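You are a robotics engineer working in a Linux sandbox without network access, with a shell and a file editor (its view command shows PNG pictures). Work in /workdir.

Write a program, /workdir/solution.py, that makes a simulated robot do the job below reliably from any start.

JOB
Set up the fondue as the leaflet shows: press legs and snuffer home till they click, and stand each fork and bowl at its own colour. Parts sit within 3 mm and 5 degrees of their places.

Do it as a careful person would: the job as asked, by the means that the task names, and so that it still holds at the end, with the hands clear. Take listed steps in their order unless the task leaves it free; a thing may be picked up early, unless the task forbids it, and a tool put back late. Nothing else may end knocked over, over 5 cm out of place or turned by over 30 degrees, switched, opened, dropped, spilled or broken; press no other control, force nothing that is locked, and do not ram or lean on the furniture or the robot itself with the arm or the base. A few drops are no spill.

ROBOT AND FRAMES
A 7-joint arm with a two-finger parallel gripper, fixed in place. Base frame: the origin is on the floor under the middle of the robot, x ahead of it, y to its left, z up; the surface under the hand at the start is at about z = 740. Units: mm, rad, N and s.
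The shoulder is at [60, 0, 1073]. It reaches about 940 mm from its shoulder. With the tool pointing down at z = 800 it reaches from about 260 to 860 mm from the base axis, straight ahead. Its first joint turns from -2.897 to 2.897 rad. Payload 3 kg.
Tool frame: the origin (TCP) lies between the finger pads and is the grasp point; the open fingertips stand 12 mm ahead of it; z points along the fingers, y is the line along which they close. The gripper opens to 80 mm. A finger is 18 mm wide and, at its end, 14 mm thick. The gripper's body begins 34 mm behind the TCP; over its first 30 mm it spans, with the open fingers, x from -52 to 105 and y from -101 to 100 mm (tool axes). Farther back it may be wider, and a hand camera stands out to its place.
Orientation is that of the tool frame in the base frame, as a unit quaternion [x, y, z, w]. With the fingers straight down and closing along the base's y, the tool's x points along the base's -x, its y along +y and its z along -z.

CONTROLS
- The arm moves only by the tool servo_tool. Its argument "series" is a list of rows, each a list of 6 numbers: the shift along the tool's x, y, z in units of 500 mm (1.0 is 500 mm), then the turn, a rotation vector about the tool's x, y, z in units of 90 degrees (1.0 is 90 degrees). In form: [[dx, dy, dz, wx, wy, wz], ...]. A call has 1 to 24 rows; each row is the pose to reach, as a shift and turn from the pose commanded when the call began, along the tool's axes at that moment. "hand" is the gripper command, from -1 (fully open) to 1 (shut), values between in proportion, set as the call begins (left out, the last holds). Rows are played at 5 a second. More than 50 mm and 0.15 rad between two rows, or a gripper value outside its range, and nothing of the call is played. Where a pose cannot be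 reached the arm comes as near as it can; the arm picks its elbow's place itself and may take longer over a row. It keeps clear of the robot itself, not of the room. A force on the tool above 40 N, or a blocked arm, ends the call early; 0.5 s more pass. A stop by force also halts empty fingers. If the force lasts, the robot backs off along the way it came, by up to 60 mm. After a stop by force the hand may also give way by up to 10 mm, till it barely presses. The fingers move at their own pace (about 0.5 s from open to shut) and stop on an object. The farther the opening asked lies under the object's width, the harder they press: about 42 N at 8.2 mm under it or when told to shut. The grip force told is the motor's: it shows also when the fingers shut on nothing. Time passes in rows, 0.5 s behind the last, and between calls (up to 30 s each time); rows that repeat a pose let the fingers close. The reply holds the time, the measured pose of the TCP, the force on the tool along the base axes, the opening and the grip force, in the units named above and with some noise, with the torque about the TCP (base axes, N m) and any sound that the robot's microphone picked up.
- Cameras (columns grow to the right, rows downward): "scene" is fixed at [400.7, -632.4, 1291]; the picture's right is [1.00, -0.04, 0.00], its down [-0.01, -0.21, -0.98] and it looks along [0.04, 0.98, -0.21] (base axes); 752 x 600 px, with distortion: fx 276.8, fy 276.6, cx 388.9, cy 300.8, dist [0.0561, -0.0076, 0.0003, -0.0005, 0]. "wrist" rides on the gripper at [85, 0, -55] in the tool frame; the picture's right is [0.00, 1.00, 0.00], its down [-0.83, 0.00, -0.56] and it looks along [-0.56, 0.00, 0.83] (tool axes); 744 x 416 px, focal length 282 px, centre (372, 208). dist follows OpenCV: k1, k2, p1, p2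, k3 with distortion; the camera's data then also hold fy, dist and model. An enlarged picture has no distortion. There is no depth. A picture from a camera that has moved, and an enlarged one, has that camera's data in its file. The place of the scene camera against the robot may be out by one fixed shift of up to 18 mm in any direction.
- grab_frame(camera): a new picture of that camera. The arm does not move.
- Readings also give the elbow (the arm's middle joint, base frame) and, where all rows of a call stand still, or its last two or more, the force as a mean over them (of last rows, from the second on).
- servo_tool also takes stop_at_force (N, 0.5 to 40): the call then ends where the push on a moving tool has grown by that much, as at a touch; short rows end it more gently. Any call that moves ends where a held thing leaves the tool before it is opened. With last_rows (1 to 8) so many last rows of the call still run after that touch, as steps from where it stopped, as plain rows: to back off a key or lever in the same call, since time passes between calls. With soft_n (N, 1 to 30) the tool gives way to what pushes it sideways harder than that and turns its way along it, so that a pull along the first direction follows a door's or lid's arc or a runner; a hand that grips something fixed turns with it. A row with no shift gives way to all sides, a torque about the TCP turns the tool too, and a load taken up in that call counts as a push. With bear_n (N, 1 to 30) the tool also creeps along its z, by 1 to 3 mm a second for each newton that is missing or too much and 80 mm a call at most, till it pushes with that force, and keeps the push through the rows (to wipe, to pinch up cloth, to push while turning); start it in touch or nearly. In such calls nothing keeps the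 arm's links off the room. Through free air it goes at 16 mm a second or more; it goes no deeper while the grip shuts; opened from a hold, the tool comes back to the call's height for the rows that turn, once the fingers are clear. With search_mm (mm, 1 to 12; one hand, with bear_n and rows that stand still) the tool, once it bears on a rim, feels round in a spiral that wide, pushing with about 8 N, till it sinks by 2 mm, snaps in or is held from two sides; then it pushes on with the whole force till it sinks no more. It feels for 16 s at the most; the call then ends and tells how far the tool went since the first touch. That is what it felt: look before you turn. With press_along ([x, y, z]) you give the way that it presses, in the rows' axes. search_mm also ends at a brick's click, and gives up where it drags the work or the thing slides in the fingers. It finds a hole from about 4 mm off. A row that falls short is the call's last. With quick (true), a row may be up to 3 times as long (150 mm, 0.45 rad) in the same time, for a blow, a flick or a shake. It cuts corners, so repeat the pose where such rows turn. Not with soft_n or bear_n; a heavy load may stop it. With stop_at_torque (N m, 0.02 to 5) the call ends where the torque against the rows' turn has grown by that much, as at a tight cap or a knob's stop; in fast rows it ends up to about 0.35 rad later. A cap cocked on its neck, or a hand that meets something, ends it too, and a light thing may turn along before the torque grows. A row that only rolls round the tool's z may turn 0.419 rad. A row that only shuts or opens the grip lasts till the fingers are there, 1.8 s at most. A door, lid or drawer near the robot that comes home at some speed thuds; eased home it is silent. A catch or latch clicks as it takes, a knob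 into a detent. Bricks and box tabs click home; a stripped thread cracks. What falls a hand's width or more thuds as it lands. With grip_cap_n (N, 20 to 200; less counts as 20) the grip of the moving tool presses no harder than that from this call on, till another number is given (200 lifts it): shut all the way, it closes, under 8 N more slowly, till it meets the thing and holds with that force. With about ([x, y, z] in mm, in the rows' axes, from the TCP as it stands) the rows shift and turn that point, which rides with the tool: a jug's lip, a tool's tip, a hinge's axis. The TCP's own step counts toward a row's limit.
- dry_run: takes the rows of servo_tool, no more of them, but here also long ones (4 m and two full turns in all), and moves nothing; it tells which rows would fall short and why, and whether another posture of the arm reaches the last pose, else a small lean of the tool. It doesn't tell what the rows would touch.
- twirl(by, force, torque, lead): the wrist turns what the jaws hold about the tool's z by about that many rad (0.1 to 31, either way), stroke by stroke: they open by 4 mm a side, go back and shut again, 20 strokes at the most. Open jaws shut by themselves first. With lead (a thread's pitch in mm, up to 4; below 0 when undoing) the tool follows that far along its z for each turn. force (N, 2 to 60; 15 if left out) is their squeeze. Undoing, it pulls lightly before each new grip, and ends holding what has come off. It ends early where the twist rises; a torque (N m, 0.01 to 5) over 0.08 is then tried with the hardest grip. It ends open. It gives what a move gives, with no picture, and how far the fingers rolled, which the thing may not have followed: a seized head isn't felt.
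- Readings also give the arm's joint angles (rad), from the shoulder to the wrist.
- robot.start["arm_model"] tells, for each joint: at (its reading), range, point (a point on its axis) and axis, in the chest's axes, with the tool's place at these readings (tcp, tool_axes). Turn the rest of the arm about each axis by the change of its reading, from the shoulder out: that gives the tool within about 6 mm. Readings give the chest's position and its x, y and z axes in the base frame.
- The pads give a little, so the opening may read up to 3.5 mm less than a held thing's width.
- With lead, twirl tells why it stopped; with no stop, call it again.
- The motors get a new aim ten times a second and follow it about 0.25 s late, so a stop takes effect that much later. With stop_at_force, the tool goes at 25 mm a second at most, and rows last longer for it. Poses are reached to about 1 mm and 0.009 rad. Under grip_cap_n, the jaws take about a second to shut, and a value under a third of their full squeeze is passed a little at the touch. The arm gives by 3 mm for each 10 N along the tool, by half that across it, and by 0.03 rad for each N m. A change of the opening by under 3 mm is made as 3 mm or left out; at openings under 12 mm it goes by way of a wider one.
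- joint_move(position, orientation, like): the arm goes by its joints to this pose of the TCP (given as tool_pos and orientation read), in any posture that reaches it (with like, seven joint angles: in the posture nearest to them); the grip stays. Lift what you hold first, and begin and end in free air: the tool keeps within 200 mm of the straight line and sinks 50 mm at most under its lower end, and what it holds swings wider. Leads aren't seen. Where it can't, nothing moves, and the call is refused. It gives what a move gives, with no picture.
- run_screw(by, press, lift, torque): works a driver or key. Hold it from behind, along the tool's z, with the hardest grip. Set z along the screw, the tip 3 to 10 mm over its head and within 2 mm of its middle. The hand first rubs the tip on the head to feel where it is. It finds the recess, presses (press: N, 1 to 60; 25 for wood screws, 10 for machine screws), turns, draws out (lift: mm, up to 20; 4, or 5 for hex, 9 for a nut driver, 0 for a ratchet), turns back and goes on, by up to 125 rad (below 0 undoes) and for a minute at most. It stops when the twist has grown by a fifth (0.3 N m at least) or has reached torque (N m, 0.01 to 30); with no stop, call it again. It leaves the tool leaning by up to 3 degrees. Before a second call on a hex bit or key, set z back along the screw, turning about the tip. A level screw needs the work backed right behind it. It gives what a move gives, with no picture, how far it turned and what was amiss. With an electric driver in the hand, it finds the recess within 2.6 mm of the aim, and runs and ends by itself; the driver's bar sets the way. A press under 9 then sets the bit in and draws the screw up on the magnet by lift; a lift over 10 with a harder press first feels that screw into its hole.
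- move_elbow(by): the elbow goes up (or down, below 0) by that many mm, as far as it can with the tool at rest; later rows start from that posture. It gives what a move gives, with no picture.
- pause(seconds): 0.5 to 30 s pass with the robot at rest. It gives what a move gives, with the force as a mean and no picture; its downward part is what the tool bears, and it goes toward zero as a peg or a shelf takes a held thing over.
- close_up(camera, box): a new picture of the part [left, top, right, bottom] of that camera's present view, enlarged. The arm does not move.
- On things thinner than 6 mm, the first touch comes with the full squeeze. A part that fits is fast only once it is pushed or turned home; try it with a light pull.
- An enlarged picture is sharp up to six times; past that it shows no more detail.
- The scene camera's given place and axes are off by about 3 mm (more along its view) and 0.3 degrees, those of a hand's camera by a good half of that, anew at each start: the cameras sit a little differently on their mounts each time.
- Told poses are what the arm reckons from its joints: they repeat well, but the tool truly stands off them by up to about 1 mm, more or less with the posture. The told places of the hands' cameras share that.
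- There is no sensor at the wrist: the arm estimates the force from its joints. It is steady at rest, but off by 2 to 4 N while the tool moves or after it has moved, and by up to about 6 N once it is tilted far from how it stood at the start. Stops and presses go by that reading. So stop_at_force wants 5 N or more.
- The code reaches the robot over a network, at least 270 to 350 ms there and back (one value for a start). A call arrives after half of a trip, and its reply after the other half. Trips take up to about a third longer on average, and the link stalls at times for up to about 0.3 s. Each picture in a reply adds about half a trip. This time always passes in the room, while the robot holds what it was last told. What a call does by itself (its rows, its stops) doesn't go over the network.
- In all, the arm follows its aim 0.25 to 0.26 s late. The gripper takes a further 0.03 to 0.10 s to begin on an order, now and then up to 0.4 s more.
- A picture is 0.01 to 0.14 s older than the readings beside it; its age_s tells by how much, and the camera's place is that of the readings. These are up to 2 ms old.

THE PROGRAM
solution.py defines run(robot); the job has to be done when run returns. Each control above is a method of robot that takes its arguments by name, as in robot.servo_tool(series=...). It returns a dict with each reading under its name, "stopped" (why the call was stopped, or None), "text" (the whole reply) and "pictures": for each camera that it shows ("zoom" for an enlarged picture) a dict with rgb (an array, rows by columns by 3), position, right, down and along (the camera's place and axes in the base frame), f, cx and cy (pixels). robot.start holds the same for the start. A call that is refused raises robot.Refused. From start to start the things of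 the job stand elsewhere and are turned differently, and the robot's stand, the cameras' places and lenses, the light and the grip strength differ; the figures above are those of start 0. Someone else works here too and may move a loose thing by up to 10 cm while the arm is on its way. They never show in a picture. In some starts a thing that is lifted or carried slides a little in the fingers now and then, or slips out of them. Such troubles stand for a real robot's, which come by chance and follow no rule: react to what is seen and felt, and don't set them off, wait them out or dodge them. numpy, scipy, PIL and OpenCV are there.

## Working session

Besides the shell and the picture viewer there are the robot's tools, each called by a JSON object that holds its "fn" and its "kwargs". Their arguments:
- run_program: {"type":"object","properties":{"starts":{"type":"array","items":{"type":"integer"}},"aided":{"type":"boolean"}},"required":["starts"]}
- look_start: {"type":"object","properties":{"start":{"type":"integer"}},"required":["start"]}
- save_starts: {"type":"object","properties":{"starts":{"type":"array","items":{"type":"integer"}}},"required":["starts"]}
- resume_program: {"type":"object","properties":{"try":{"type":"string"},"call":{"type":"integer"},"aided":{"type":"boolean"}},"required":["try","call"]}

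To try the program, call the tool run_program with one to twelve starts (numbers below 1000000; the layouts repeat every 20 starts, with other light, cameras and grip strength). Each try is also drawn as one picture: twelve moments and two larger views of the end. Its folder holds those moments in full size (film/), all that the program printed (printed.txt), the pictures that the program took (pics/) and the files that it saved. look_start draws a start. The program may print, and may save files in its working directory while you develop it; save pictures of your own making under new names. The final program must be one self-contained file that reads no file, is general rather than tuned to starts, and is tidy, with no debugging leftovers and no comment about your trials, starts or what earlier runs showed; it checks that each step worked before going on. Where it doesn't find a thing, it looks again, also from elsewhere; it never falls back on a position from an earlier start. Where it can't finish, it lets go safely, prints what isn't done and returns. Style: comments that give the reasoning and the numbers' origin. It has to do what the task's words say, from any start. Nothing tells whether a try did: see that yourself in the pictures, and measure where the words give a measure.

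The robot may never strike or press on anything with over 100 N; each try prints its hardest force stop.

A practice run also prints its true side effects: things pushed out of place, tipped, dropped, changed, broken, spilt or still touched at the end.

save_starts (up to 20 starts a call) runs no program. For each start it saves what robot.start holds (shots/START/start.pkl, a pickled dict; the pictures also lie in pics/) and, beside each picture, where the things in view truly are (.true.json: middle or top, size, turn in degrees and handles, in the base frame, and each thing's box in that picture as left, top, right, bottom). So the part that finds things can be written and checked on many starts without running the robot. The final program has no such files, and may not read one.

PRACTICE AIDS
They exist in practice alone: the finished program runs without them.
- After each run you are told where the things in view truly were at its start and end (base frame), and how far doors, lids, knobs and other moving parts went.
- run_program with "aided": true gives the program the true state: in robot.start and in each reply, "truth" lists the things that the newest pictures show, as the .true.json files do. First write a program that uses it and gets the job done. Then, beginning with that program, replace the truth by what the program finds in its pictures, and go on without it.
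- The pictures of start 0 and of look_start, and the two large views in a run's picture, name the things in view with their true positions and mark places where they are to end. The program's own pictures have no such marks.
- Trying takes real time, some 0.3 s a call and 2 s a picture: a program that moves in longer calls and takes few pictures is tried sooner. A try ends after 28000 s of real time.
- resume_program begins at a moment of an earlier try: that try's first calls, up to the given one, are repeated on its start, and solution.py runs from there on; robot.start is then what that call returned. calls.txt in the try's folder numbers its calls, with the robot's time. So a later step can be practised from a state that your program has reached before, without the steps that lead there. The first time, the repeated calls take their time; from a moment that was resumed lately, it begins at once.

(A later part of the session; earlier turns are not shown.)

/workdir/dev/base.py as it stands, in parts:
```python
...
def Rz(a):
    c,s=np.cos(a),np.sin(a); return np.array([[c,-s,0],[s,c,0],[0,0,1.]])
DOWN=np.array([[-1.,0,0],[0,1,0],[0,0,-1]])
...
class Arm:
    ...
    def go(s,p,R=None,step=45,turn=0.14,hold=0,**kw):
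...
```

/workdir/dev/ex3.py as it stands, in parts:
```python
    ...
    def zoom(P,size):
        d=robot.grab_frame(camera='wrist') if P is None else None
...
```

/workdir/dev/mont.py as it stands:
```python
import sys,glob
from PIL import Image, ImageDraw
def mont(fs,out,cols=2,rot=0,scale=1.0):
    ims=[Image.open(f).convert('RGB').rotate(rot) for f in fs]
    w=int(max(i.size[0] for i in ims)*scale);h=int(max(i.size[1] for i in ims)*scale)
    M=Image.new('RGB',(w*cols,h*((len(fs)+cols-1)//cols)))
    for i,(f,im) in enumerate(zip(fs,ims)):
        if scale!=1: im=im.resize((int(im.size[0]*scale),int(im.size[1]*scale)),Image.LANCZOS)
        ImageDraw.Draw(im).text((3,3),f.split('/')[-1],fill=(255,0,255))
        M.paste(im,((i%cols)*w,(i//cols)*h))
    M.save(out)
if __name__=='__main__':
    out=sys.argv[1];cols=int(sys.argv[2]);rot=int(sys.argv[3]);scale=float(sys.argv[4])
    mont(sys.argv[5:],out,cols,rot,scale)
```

View /workdir/pics/a.png

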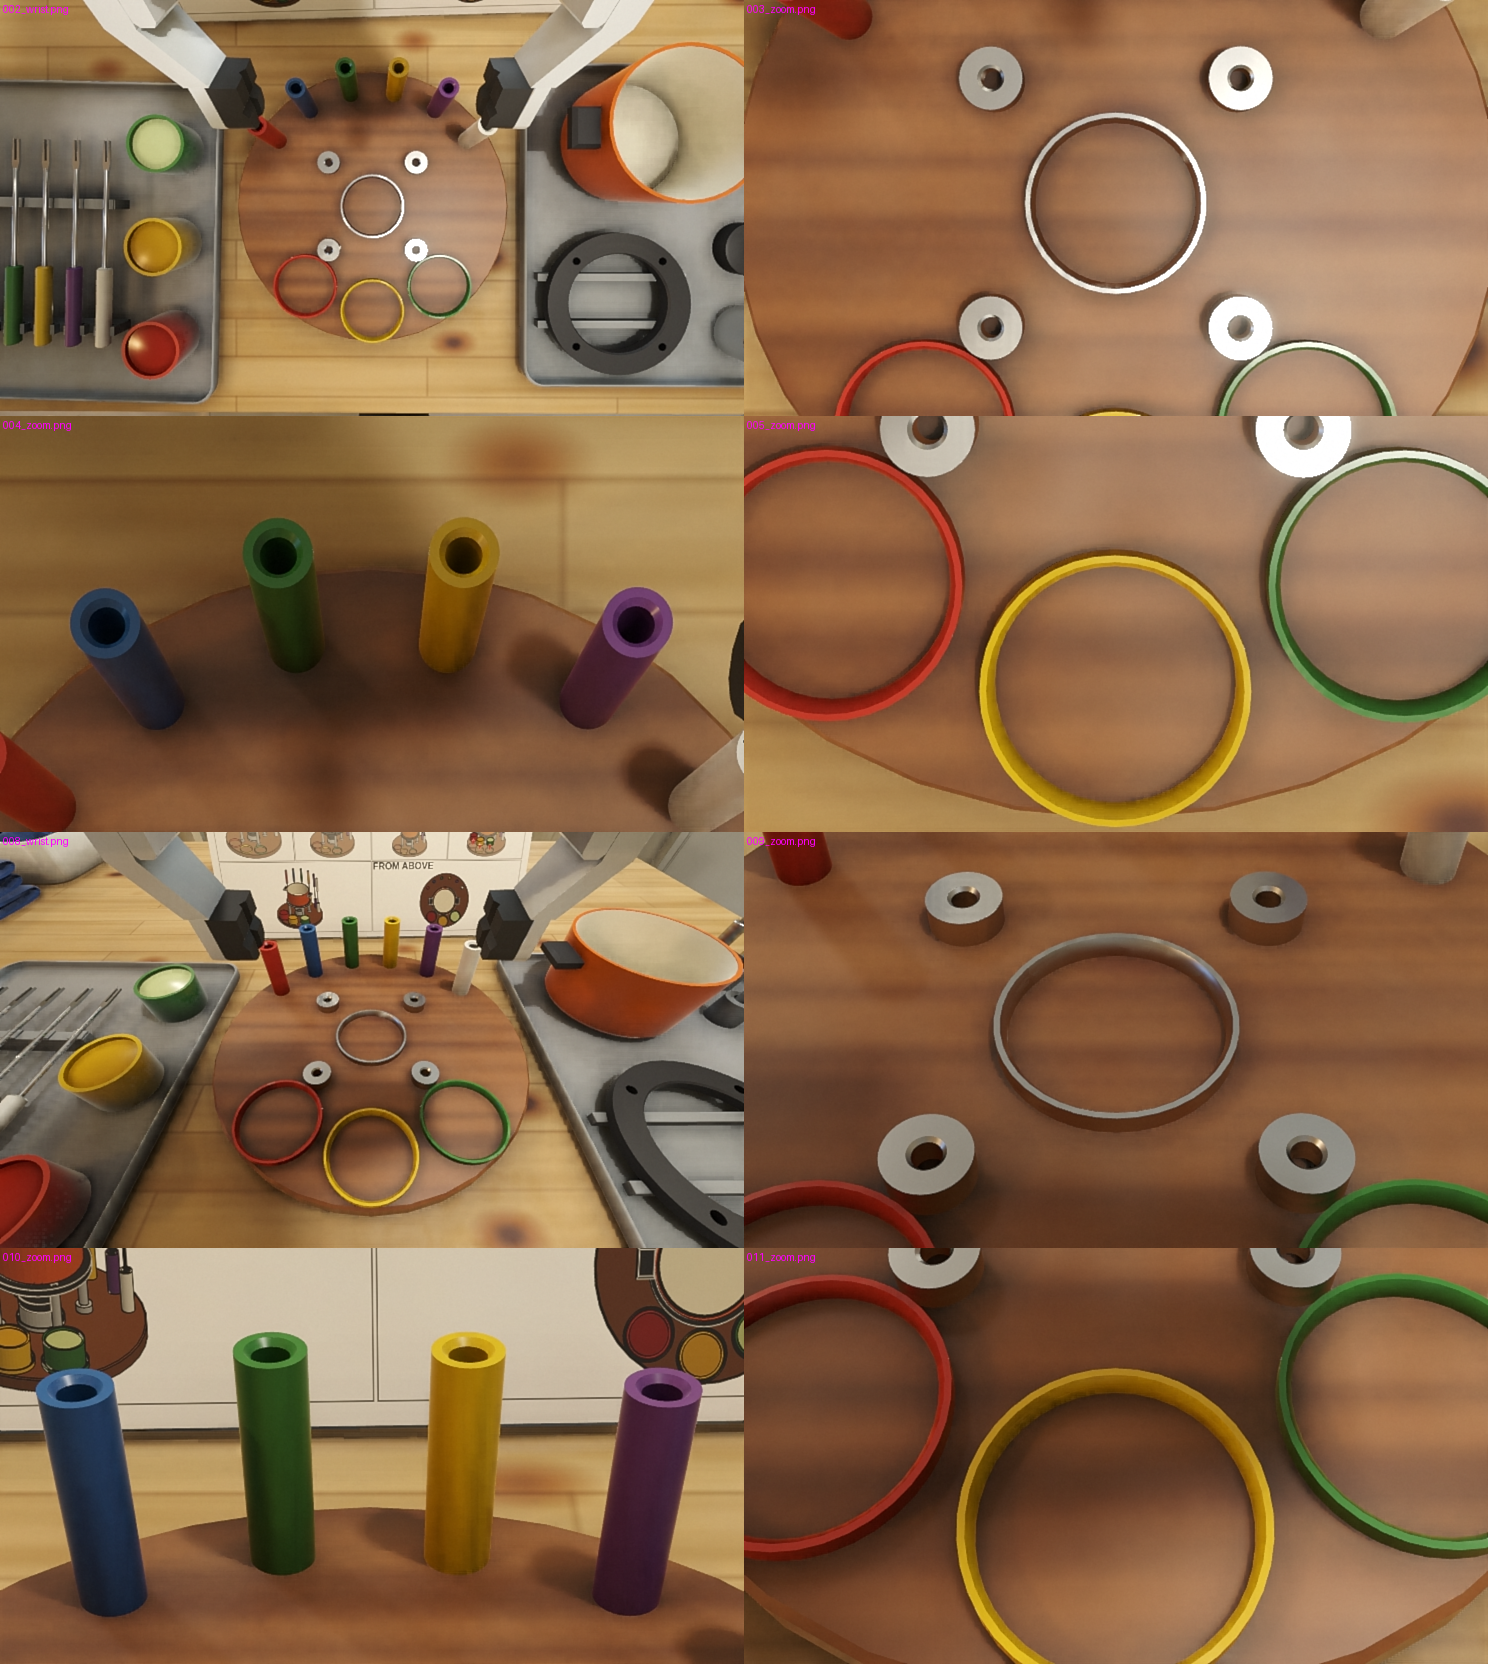

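View /workdir/pics/b.png

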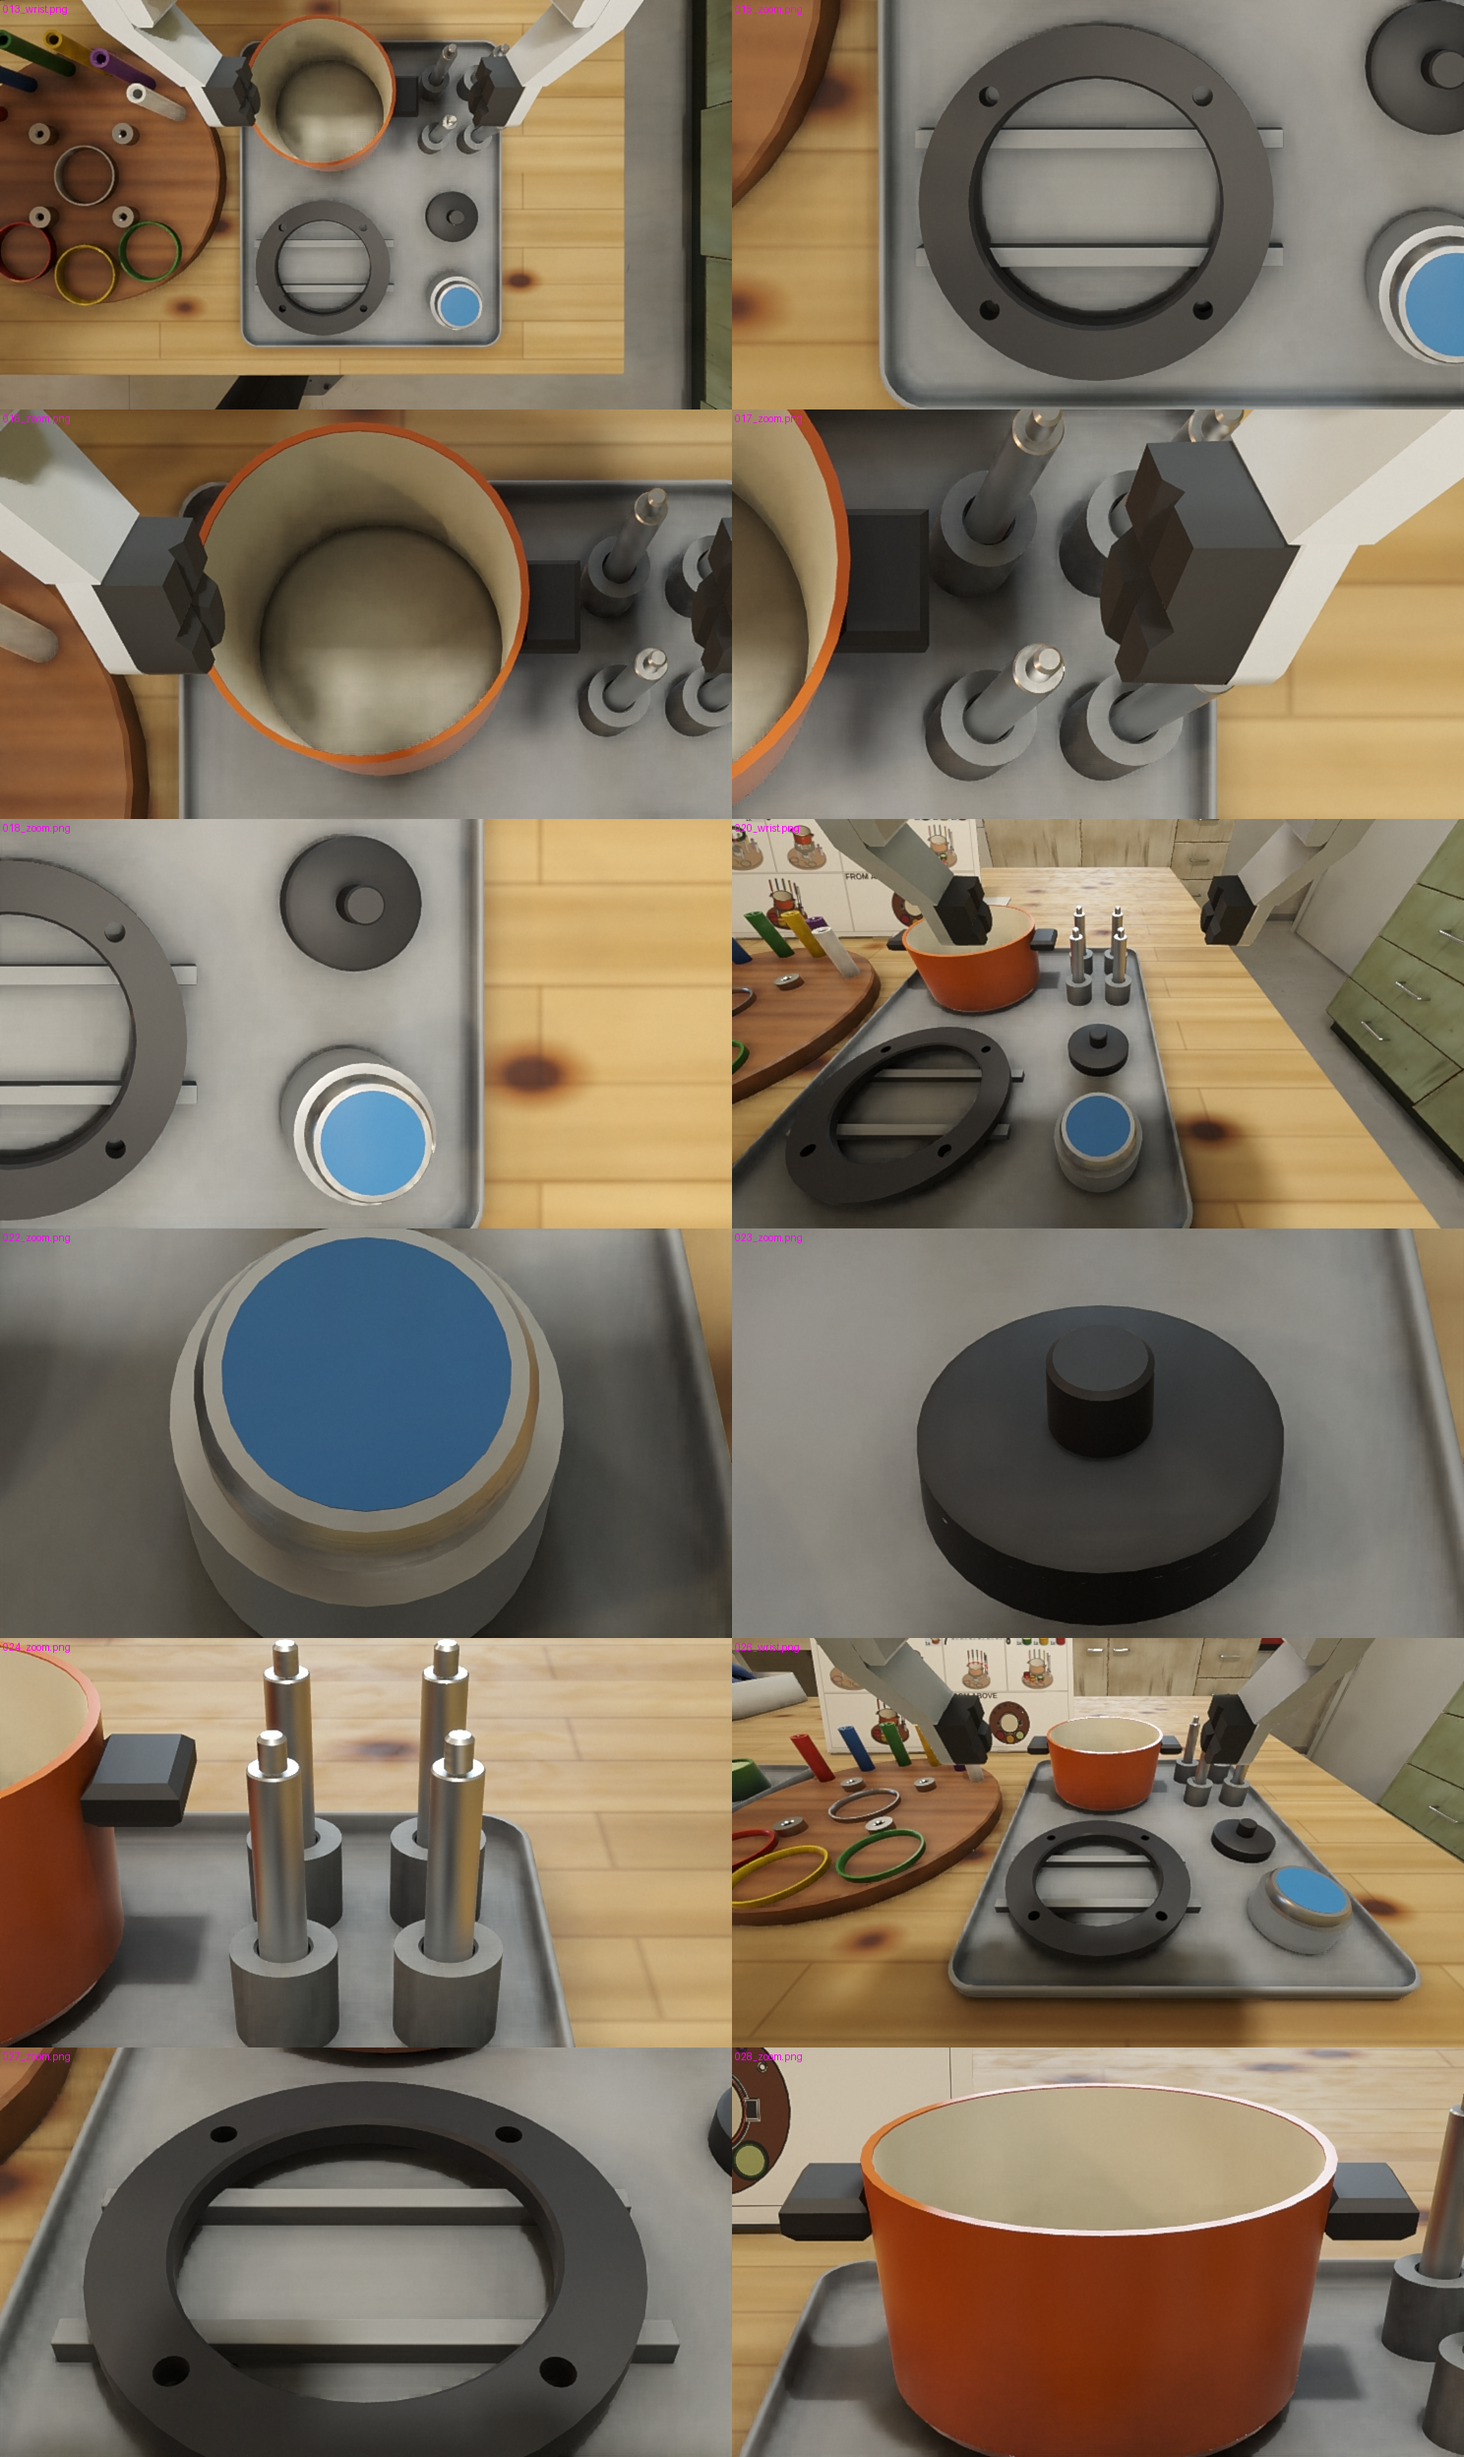

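View /workdir/pics/c.png

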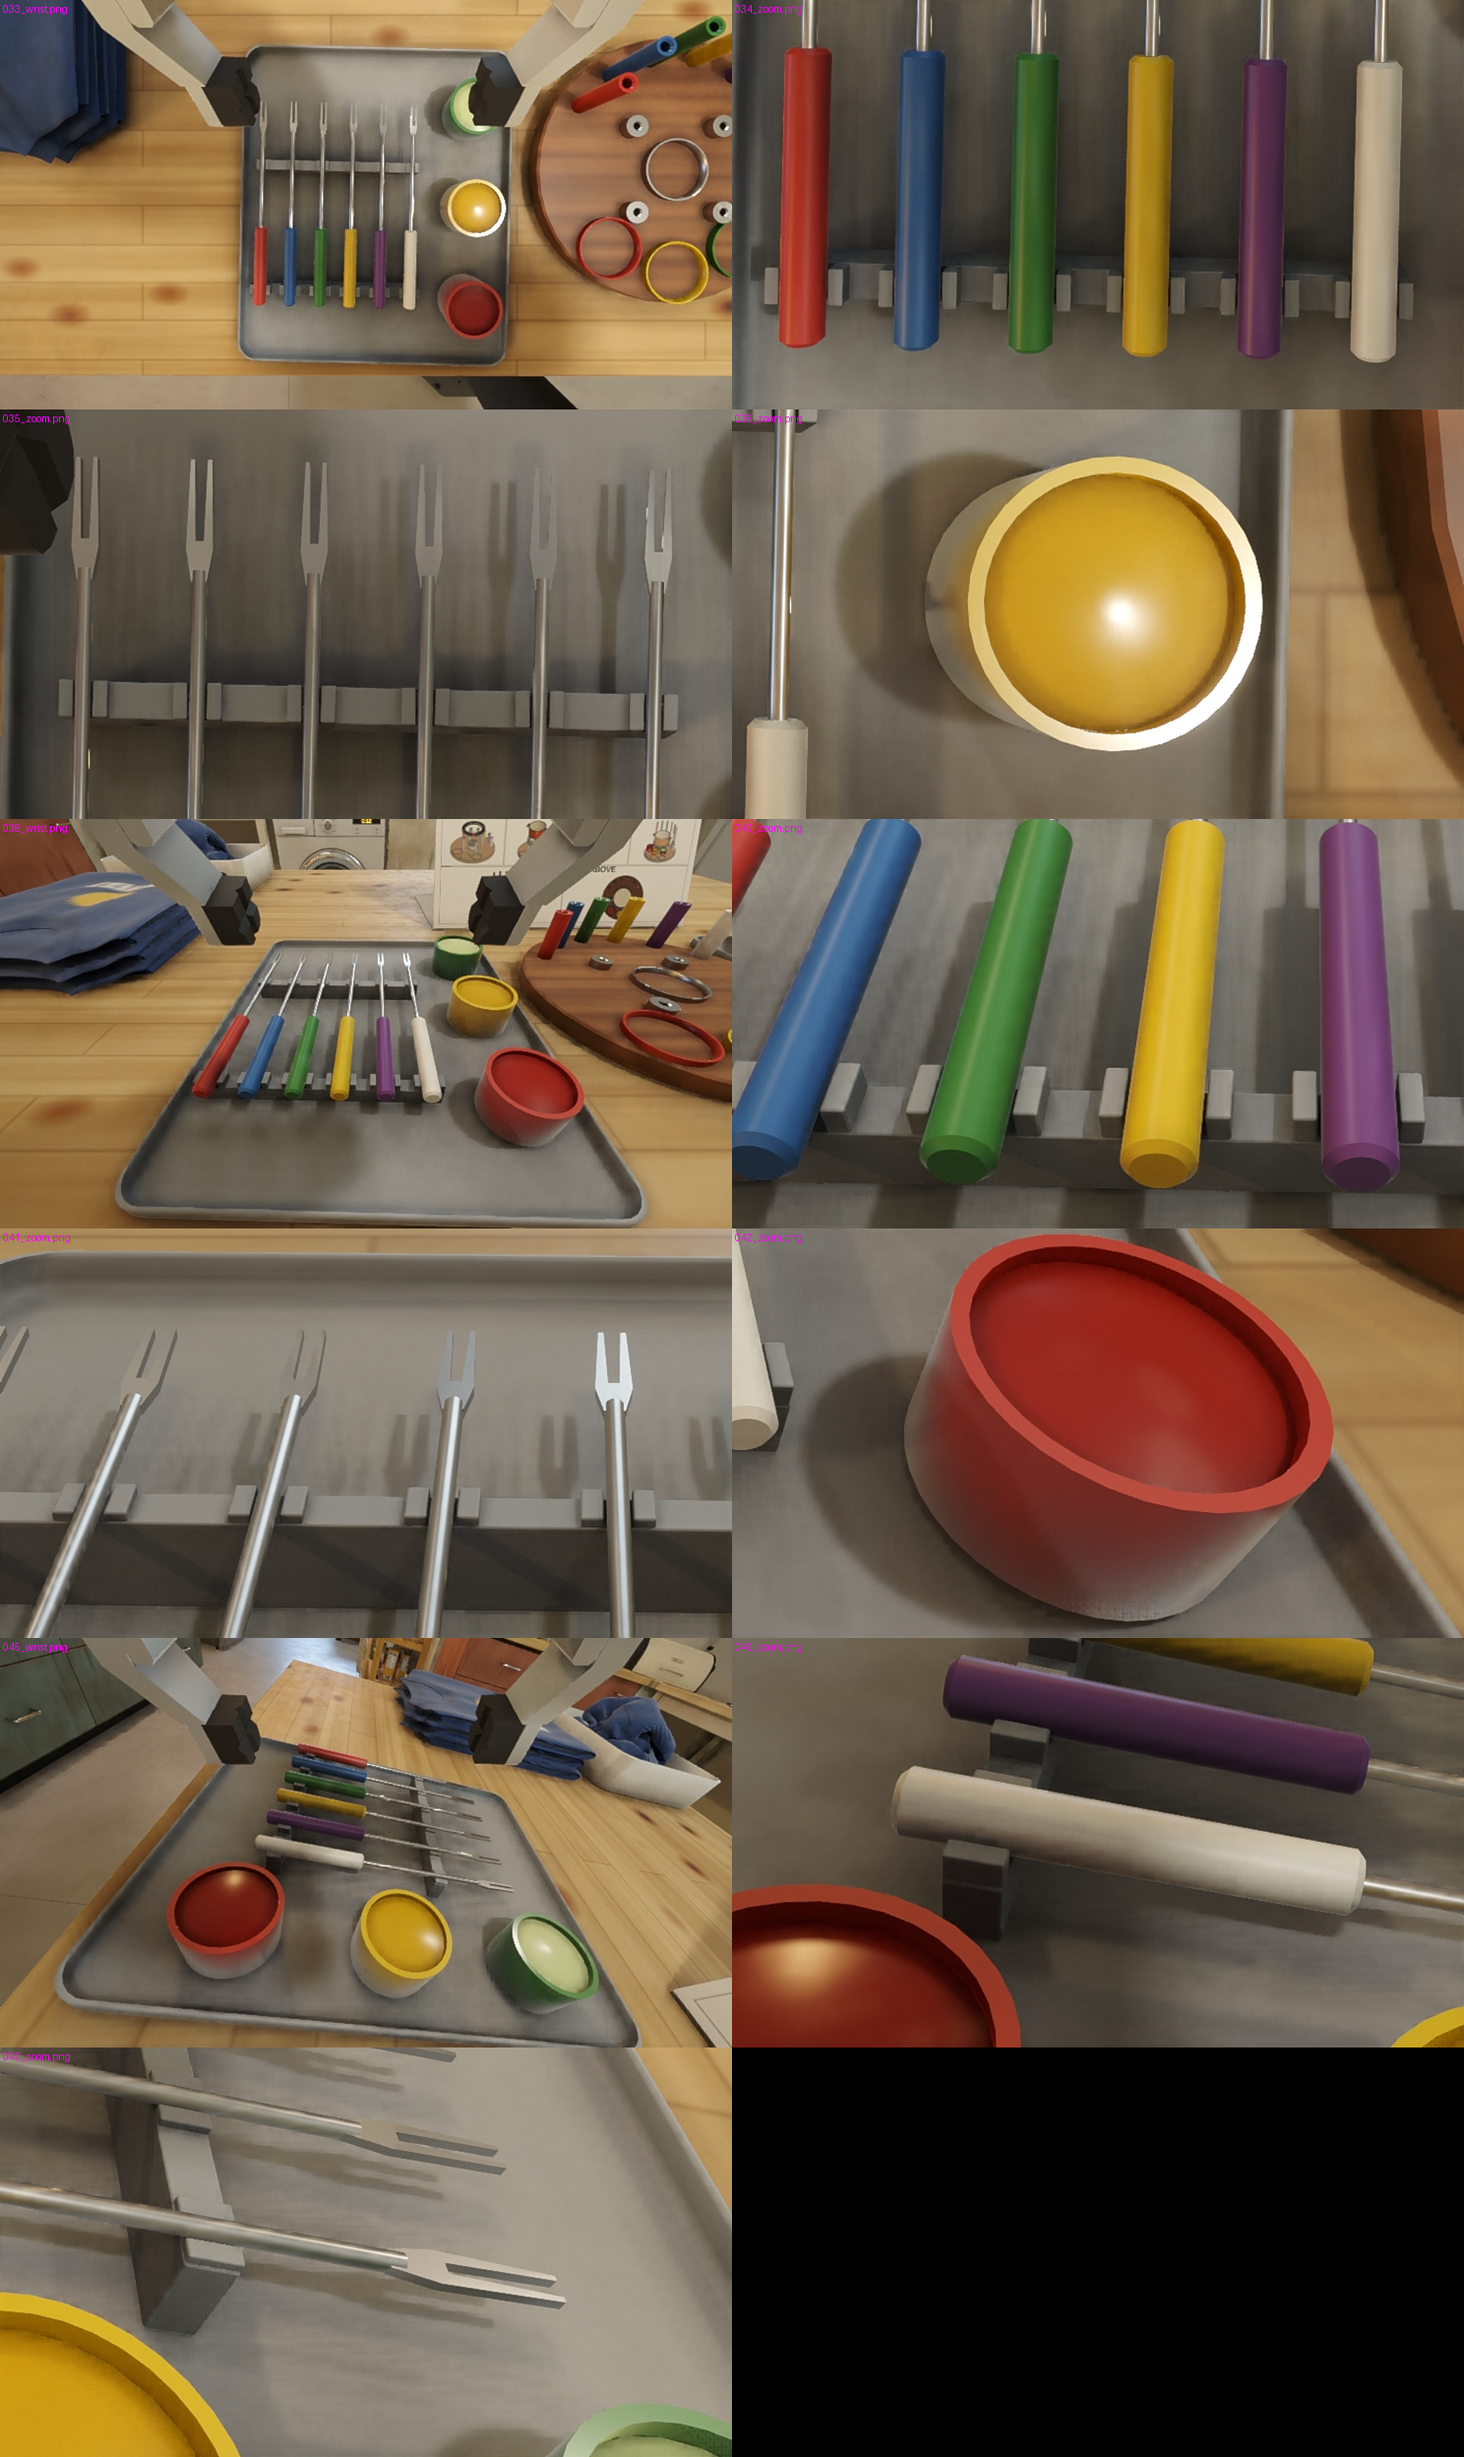

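```bash
cd /workdir
cat > dev/ex4.py <<'EOF'
def run(robot):
    A=Arm(robot)
    c=robot.start['pictures']['scene']
    P=c['position']+c['along']*420+c['down']*80
    def z(P,size):
        v=P-c['position']; zz=v@c['along']
        u=c['cx']+c['f']*(v@c['right'])/zz; w=c['cy']+c['f']*(v@c['down'])/zz
        hw=size*c['f']/zz/2; hh=hw*600/752
        robot.close_up(camera='scene',box=[int(u-hw),int(w-hh),int(u+hw),int(w+hh)])
    for yaw,hand in ((0,-1),(90,-1),(90,0.55),(180,-1)):
        d=A.go(P,Rz(np.radians(yaw))@DOWN,hold=3,hand=hand); print(d['tool_pos'],d['orientation'],d['finger_gap'],d['joint angles'])
        z(P+[0,0,80],300)
        if yaw==90 and hand>0: z(P+[0,0,20],130)
EOF
cat dev/base.py dev/ex4.py > solution.py
```

```text
(no output)
```

{"fn": "run_program", "kwargs": {"starts": [10], "aided": true}}

```text
start 10: the program ran to its end; ended at 16 s after 9 calls; force stops 0; side effects: none; picture: runs/006_start10/film.png
truly, at the start (base frame, mm): fondue board middle [387.0, 532.0, 777.0], turned -45.0 degrees; fondue burner middle [580.0, 163.0, 761.0], turned -45.0 degrees; pot ring middle [504.0, 288.0, 756.0], turned -45.0 degrees; fondue pot middle [628.0, 402.0, 781.0], turned -45.0 degrees; fondue fork middle [64.0, 813.0, 764.0], turned -43.0 degrees; fondue fork middle [86.0, 792.0, 764.0], turned -43.0 degrees; fondue fork middle [109.0, 771.0, 764.0], turned -43.0 degrees; fondue fork middle [132.0, 750.0, 764.0], turned -43.0 degrees; fondue fork middle [154.0, 729.0, 764.0], turned -43.0 degrees; fondue fork middle [177.0, 708.0, 764.0], turned -43.0 degrees; sauce bowl middle [154.0, 593.0, 762.0], turned -43.0 degrees; sauce bowl middle [222.0, 666.0, 762.0], turned -43.0 degrees; sauce bowl middle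 [290.0, 739.0, 762.0], turned -43.0 degrees; burner snuffer middle [644.0, 226.0, 757.0], turned -45.0 degrees; stove leg middle [688.0, 302.0, 786.0], turned -45.0 degrees; stove leg middle [719.0, 271.0, 786.0], turned -45.0 degrees
truly, at the end (base frame, mm): fondue board middle [387.0, 532.0, 777.0], turned -45.0 degrees; fondue burner middle [580.0, 163.0, 761.0], turned -45.0 degrees; pot ring middle [504.0, 288.0, 756.0], turned -45.0 degrees; fondue pot middle [628.0, 402.0, 781.0], turned -45.0 degrees; burner snuffer middle [644.0, 226.0, 757.0], turned -45.0 degrees; stove leg middle [688.0, 302.0, 786.0], turned -45.0 degrees; stove leg middle [719.0, 271.0, 786.0], turned -45.0 degrees; stove leg middle [731.0, 344.0, 786.0], turned -45.0 degrees; stove leg middle [762.0, 313.0, 786.0], turned -45.0 degrees
[371.1, -213.2, 955.0] [0.0, 1.0, 0.0, 0.0] 79.9 [0.237, -0.496, -0.897, 2.733, -0.538, 0.81, -0.204]
[370.9, -213.1, 954.7] [0.708, -0.706, 0.0, 0.001] 79.9 [0.485, -0.709, -1.145, 2.704, -0.81, 0.96, -1.578]
[370.9, -213.1, 954.6] [0.707, -0.707, 0.0, 0.001] 18.4 [0.485, -0.709, -1.145, 2.704, -0.81, 0.96, -1.578]
[371.2, -213.5, 954.9] [1.0, 0.0, 0.0, 0.0] 79.7 [0.642, -0.995, -1.269, 2.667, -1.038, 1.192, -2.988]
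```

```bash
cd /workdir; python3 dev/mont.py pics/a.png 2 0 0.9 $(ls runs/006_start10/pics/*zoom.png | sed -n 1,4p); cat runs/006_start10/pics/*zoom.json
```

```text
{"position": [398.6, -486.1, 1283.5], "right": [0.995, 0.0994, 0.0], "down": [0.063, -0.6308, -0.7734], "along": [-0.0769, 0.7695, -0.6339], "f": 929.1, "cx": 376.9, "cy": 255.5, "age_s": 0.103}{"position": [398.6, -486.1, 1283.5], "right": [0.995, 0.0994, 0.0], "down": [0.063, -0.6308, -0.7734], "along": [-0.0769, 0.7695, -0.6339], "f": 929.1, "cx": 376.9, "cy": 255.5, "age_s": 0.096}{"position": [398.6, -486.1, 1283.5], "right": [0.995, 0.0994, 0.0], "down": [0.063, -0.6308, -0.7734], "along": [-0.0769, 0.7695, -0.6339], "f": 929.1, "cx": 376.9, "cy": 255.5, "age_s": 0.099}{"position": [398.6, -486.1, 1283.5], "right": [0.995, 0.0994, 0.0], "down": [0.063, -0.6308, -0.7734], "along": [-0.0769, 0.7695, -0.6339], "f": 2359.1, "cx": 379.6, "cy": -70.6, "age_s": 0.081}{"position": [398.6, -486.1, 1283.5], "right": [0.995, 0.0994, 0.0], "down": [0.063, -0.6308, -0.7734], "along": [-0.0769, 0.7695, -0.6339], "f": 929.1, "cx": 376.9, "cy": 255.5, "age_s": 0.09}
```

View /workdir/pics/a.png

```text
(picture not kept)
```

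```bash
cd /workdir; cat > dev/ex4.py <<'EOF'
def run(robot):
    A=Arm(robot)
    c=robot.start['pictures']['scene']
    P=np.array([415,-200,1230.])
    def z(P,size):
        v=P-c['position']; zz=v@c['along']
        u=c['cx']+c['f']*(v@c['right'])/zz; w=c['cy']+c['f']*(v@c['down'])/zz
        hw=size*c['f']/zz/2; hh=hw*600/752
        robot.close_up(camera='scene',box=[int(u-hw),int(w-hh),int(u+hw),int(w+hh)])
    for yaw,hand in ((0,-1),(-90,0.5)):
        d=A.go(P,Rz(np.radians(yaw))@DOWN,hold=3,hand=hand); print(d['tool_pos'],d['orientation'],d['finger_gap'],d['joint angles'])
        z(P+[0,0,80],290)
EOF
cat dev/base.py dev/ex4.py > solution.py
```

```text
(no output)
```

{"fn": "run_program", "kwargs": {"starts": [0], "aided": true}}

```text
start 0: the program ran to its end; ended at 8 s after 4 calls; force stops 0; side effects: none; picture: runs/007_start0/film.png
truly, at the start (base frame, mm): fondue board middle [382.0, 315.0, 777.0], turned -46.0 degrees; fondue burner middle [580.0, -49.0, 761.0], turned -45.0 degrees; pot ring middle [504.0, 76.0, 756.0], turned -45.0 degrees; fondue pot middle [628.0, 190.0, 781.0], turned -45.0 degrees; fondue fork middle [73.0, 602.0, 764.0], turned -45.0 degrees; fondue fork middle [95.0, 580.0, 764.0], turned -45.0 degrees; fondue fork middle [117.0, 558.0, 764.0], turned -45.0 degrees; fondue fork middle [139.0, 536.0, 764.0], turned -45.0 degrees; fondue fork middle [161.0, 514.0, 764.0], turned -45.0 degrees; fondue fork middle [183.0, 492.0, 764.0], turned -45.0 degrees; sauce bowl middle [155.0, 379.0, 762.0], turned -45.0 degrees; sauce bowl middle [226.0, 449.0, 762.0], turned -45.0 degrees; sauce bowl middle [297.0, 520.0, 762.0], turned -45.0 degrees; burner snuffer middle [643.0, 14.0, 757.0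], turned -45.0 degrees; stove leg middle [688.0, 90.0, 786.0], turned -45.0 degrees; stove leg middle [719.0, 59.0, 786.0], turned -45.0 degrees
truly, at the end (base frame, mm): fondue board middle [382.0, 315.0, 777.0], turned -46.0 degrees; fondue burner middle [580.0, -49.0, 761.0], turned -45.0 degrees; pot ring middle [504.0, 76.0, 756.0], turned -45.0 degrees; fondue pot middle [628.0, 190.0, 781.0], turned -45.0 degrees; fondue fork middle [73.0, 602.0, 764.0], turned -45.0 degrees; fondue fork middle [95.0, 580.0, 764.0], turned -45.0 degrees; fondue fork middle [117.0, 558.0, 764.0], turned -45.0 degrees; fondue fork middle [139.0, 536.0, 764.0], turned -45.0 degrees; fondue fork middle [161.0, 514.0, 764.0], turned -45.0 degrees; fondue fork middle [183.0, 492.0, 764.0], turned -45.0 degrees; sauce bowl middle [155.0, 379.0, 762.0], turned -45.0 degrees; sauce bowl middle [226.0, 449.0, 762.0], turned -45.0 degrees; sauce bowl middle [297.0, 520.0, 762.0], turned -45.0 degrees; burner snuffer middle [643.0, 14.0, 757.0], turned -45.0 degrees; stove leg middle [688.0, 90.0, 786.0], turned -45.0 degrees; stove leg middle [719.0, 59.0, 786.0], turned -45.0 degrees
[414.5, -200.3, 1229.8] [-0.001, 1.0, 0.0, 0.0] 80.0 [0.194, -0.572, -0.527, 2.131, -0.276, 1.52, -0.248]
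[414.9, -200.2, 1229.6] [0.706, 0.708, -0.001, 0.001] 19.8 [-0.147, -0.497, -0.281, 2.14, -0.138, 1.484, 1.185]
```

```bash
cd /workdir; cat > dev/t1.py <<'EOF'
import json,glob,numpy as np,cv2
fs=sorted(glob.glob('runs/007_start0/pics/*zoom.png'))
out=[]
for f,ax in zip(fs,([-1,0,0],[1,0,0])):
    c=json.load(open(f[:-4]+'.json')); im=cv2.imread(f)
    def pr(P):
        v=np.array(P)-c['position']; z=v@c['along']; return (int(c['cx']+c['f']*(v@c['right'])/z),int(c['cy']+c['f']*(v@c['down'])/z))
    P=np.array([414.7,-200.3,1229.7]); ax=np.array(ax)
    for a in range(-120,121,20):
        cv2.line(im,pr(P+ax*a+[0,0,-20]),pr(P+ax*a+[0,0,180]),(0,255,255) if a==0 else (255,200,0),1); cv2.putText(im,str(a),pr(P+ax*a+[0,0,-28]),0,0.4,(0,0,255))
    for h in range(-20,181,20):
        cv2.line(im,pr(P+ax*-120+[0,0,h]),pr(P+ax*120+[0,0,h]),(0,255,255) if h==0 else (255,200,0),1); cv2.putText(im,str(h),pr(P+[122,0,h]),0,0.4,(0,0,255))
    out.append(cv2.addWeighted(im,0.5,cv2.imread(f),0.5,0))
cv2.imwrite('pics/a.png',np.hstack(out))
EOF
python3 dev/t1.py
```

```text
(no output)
```

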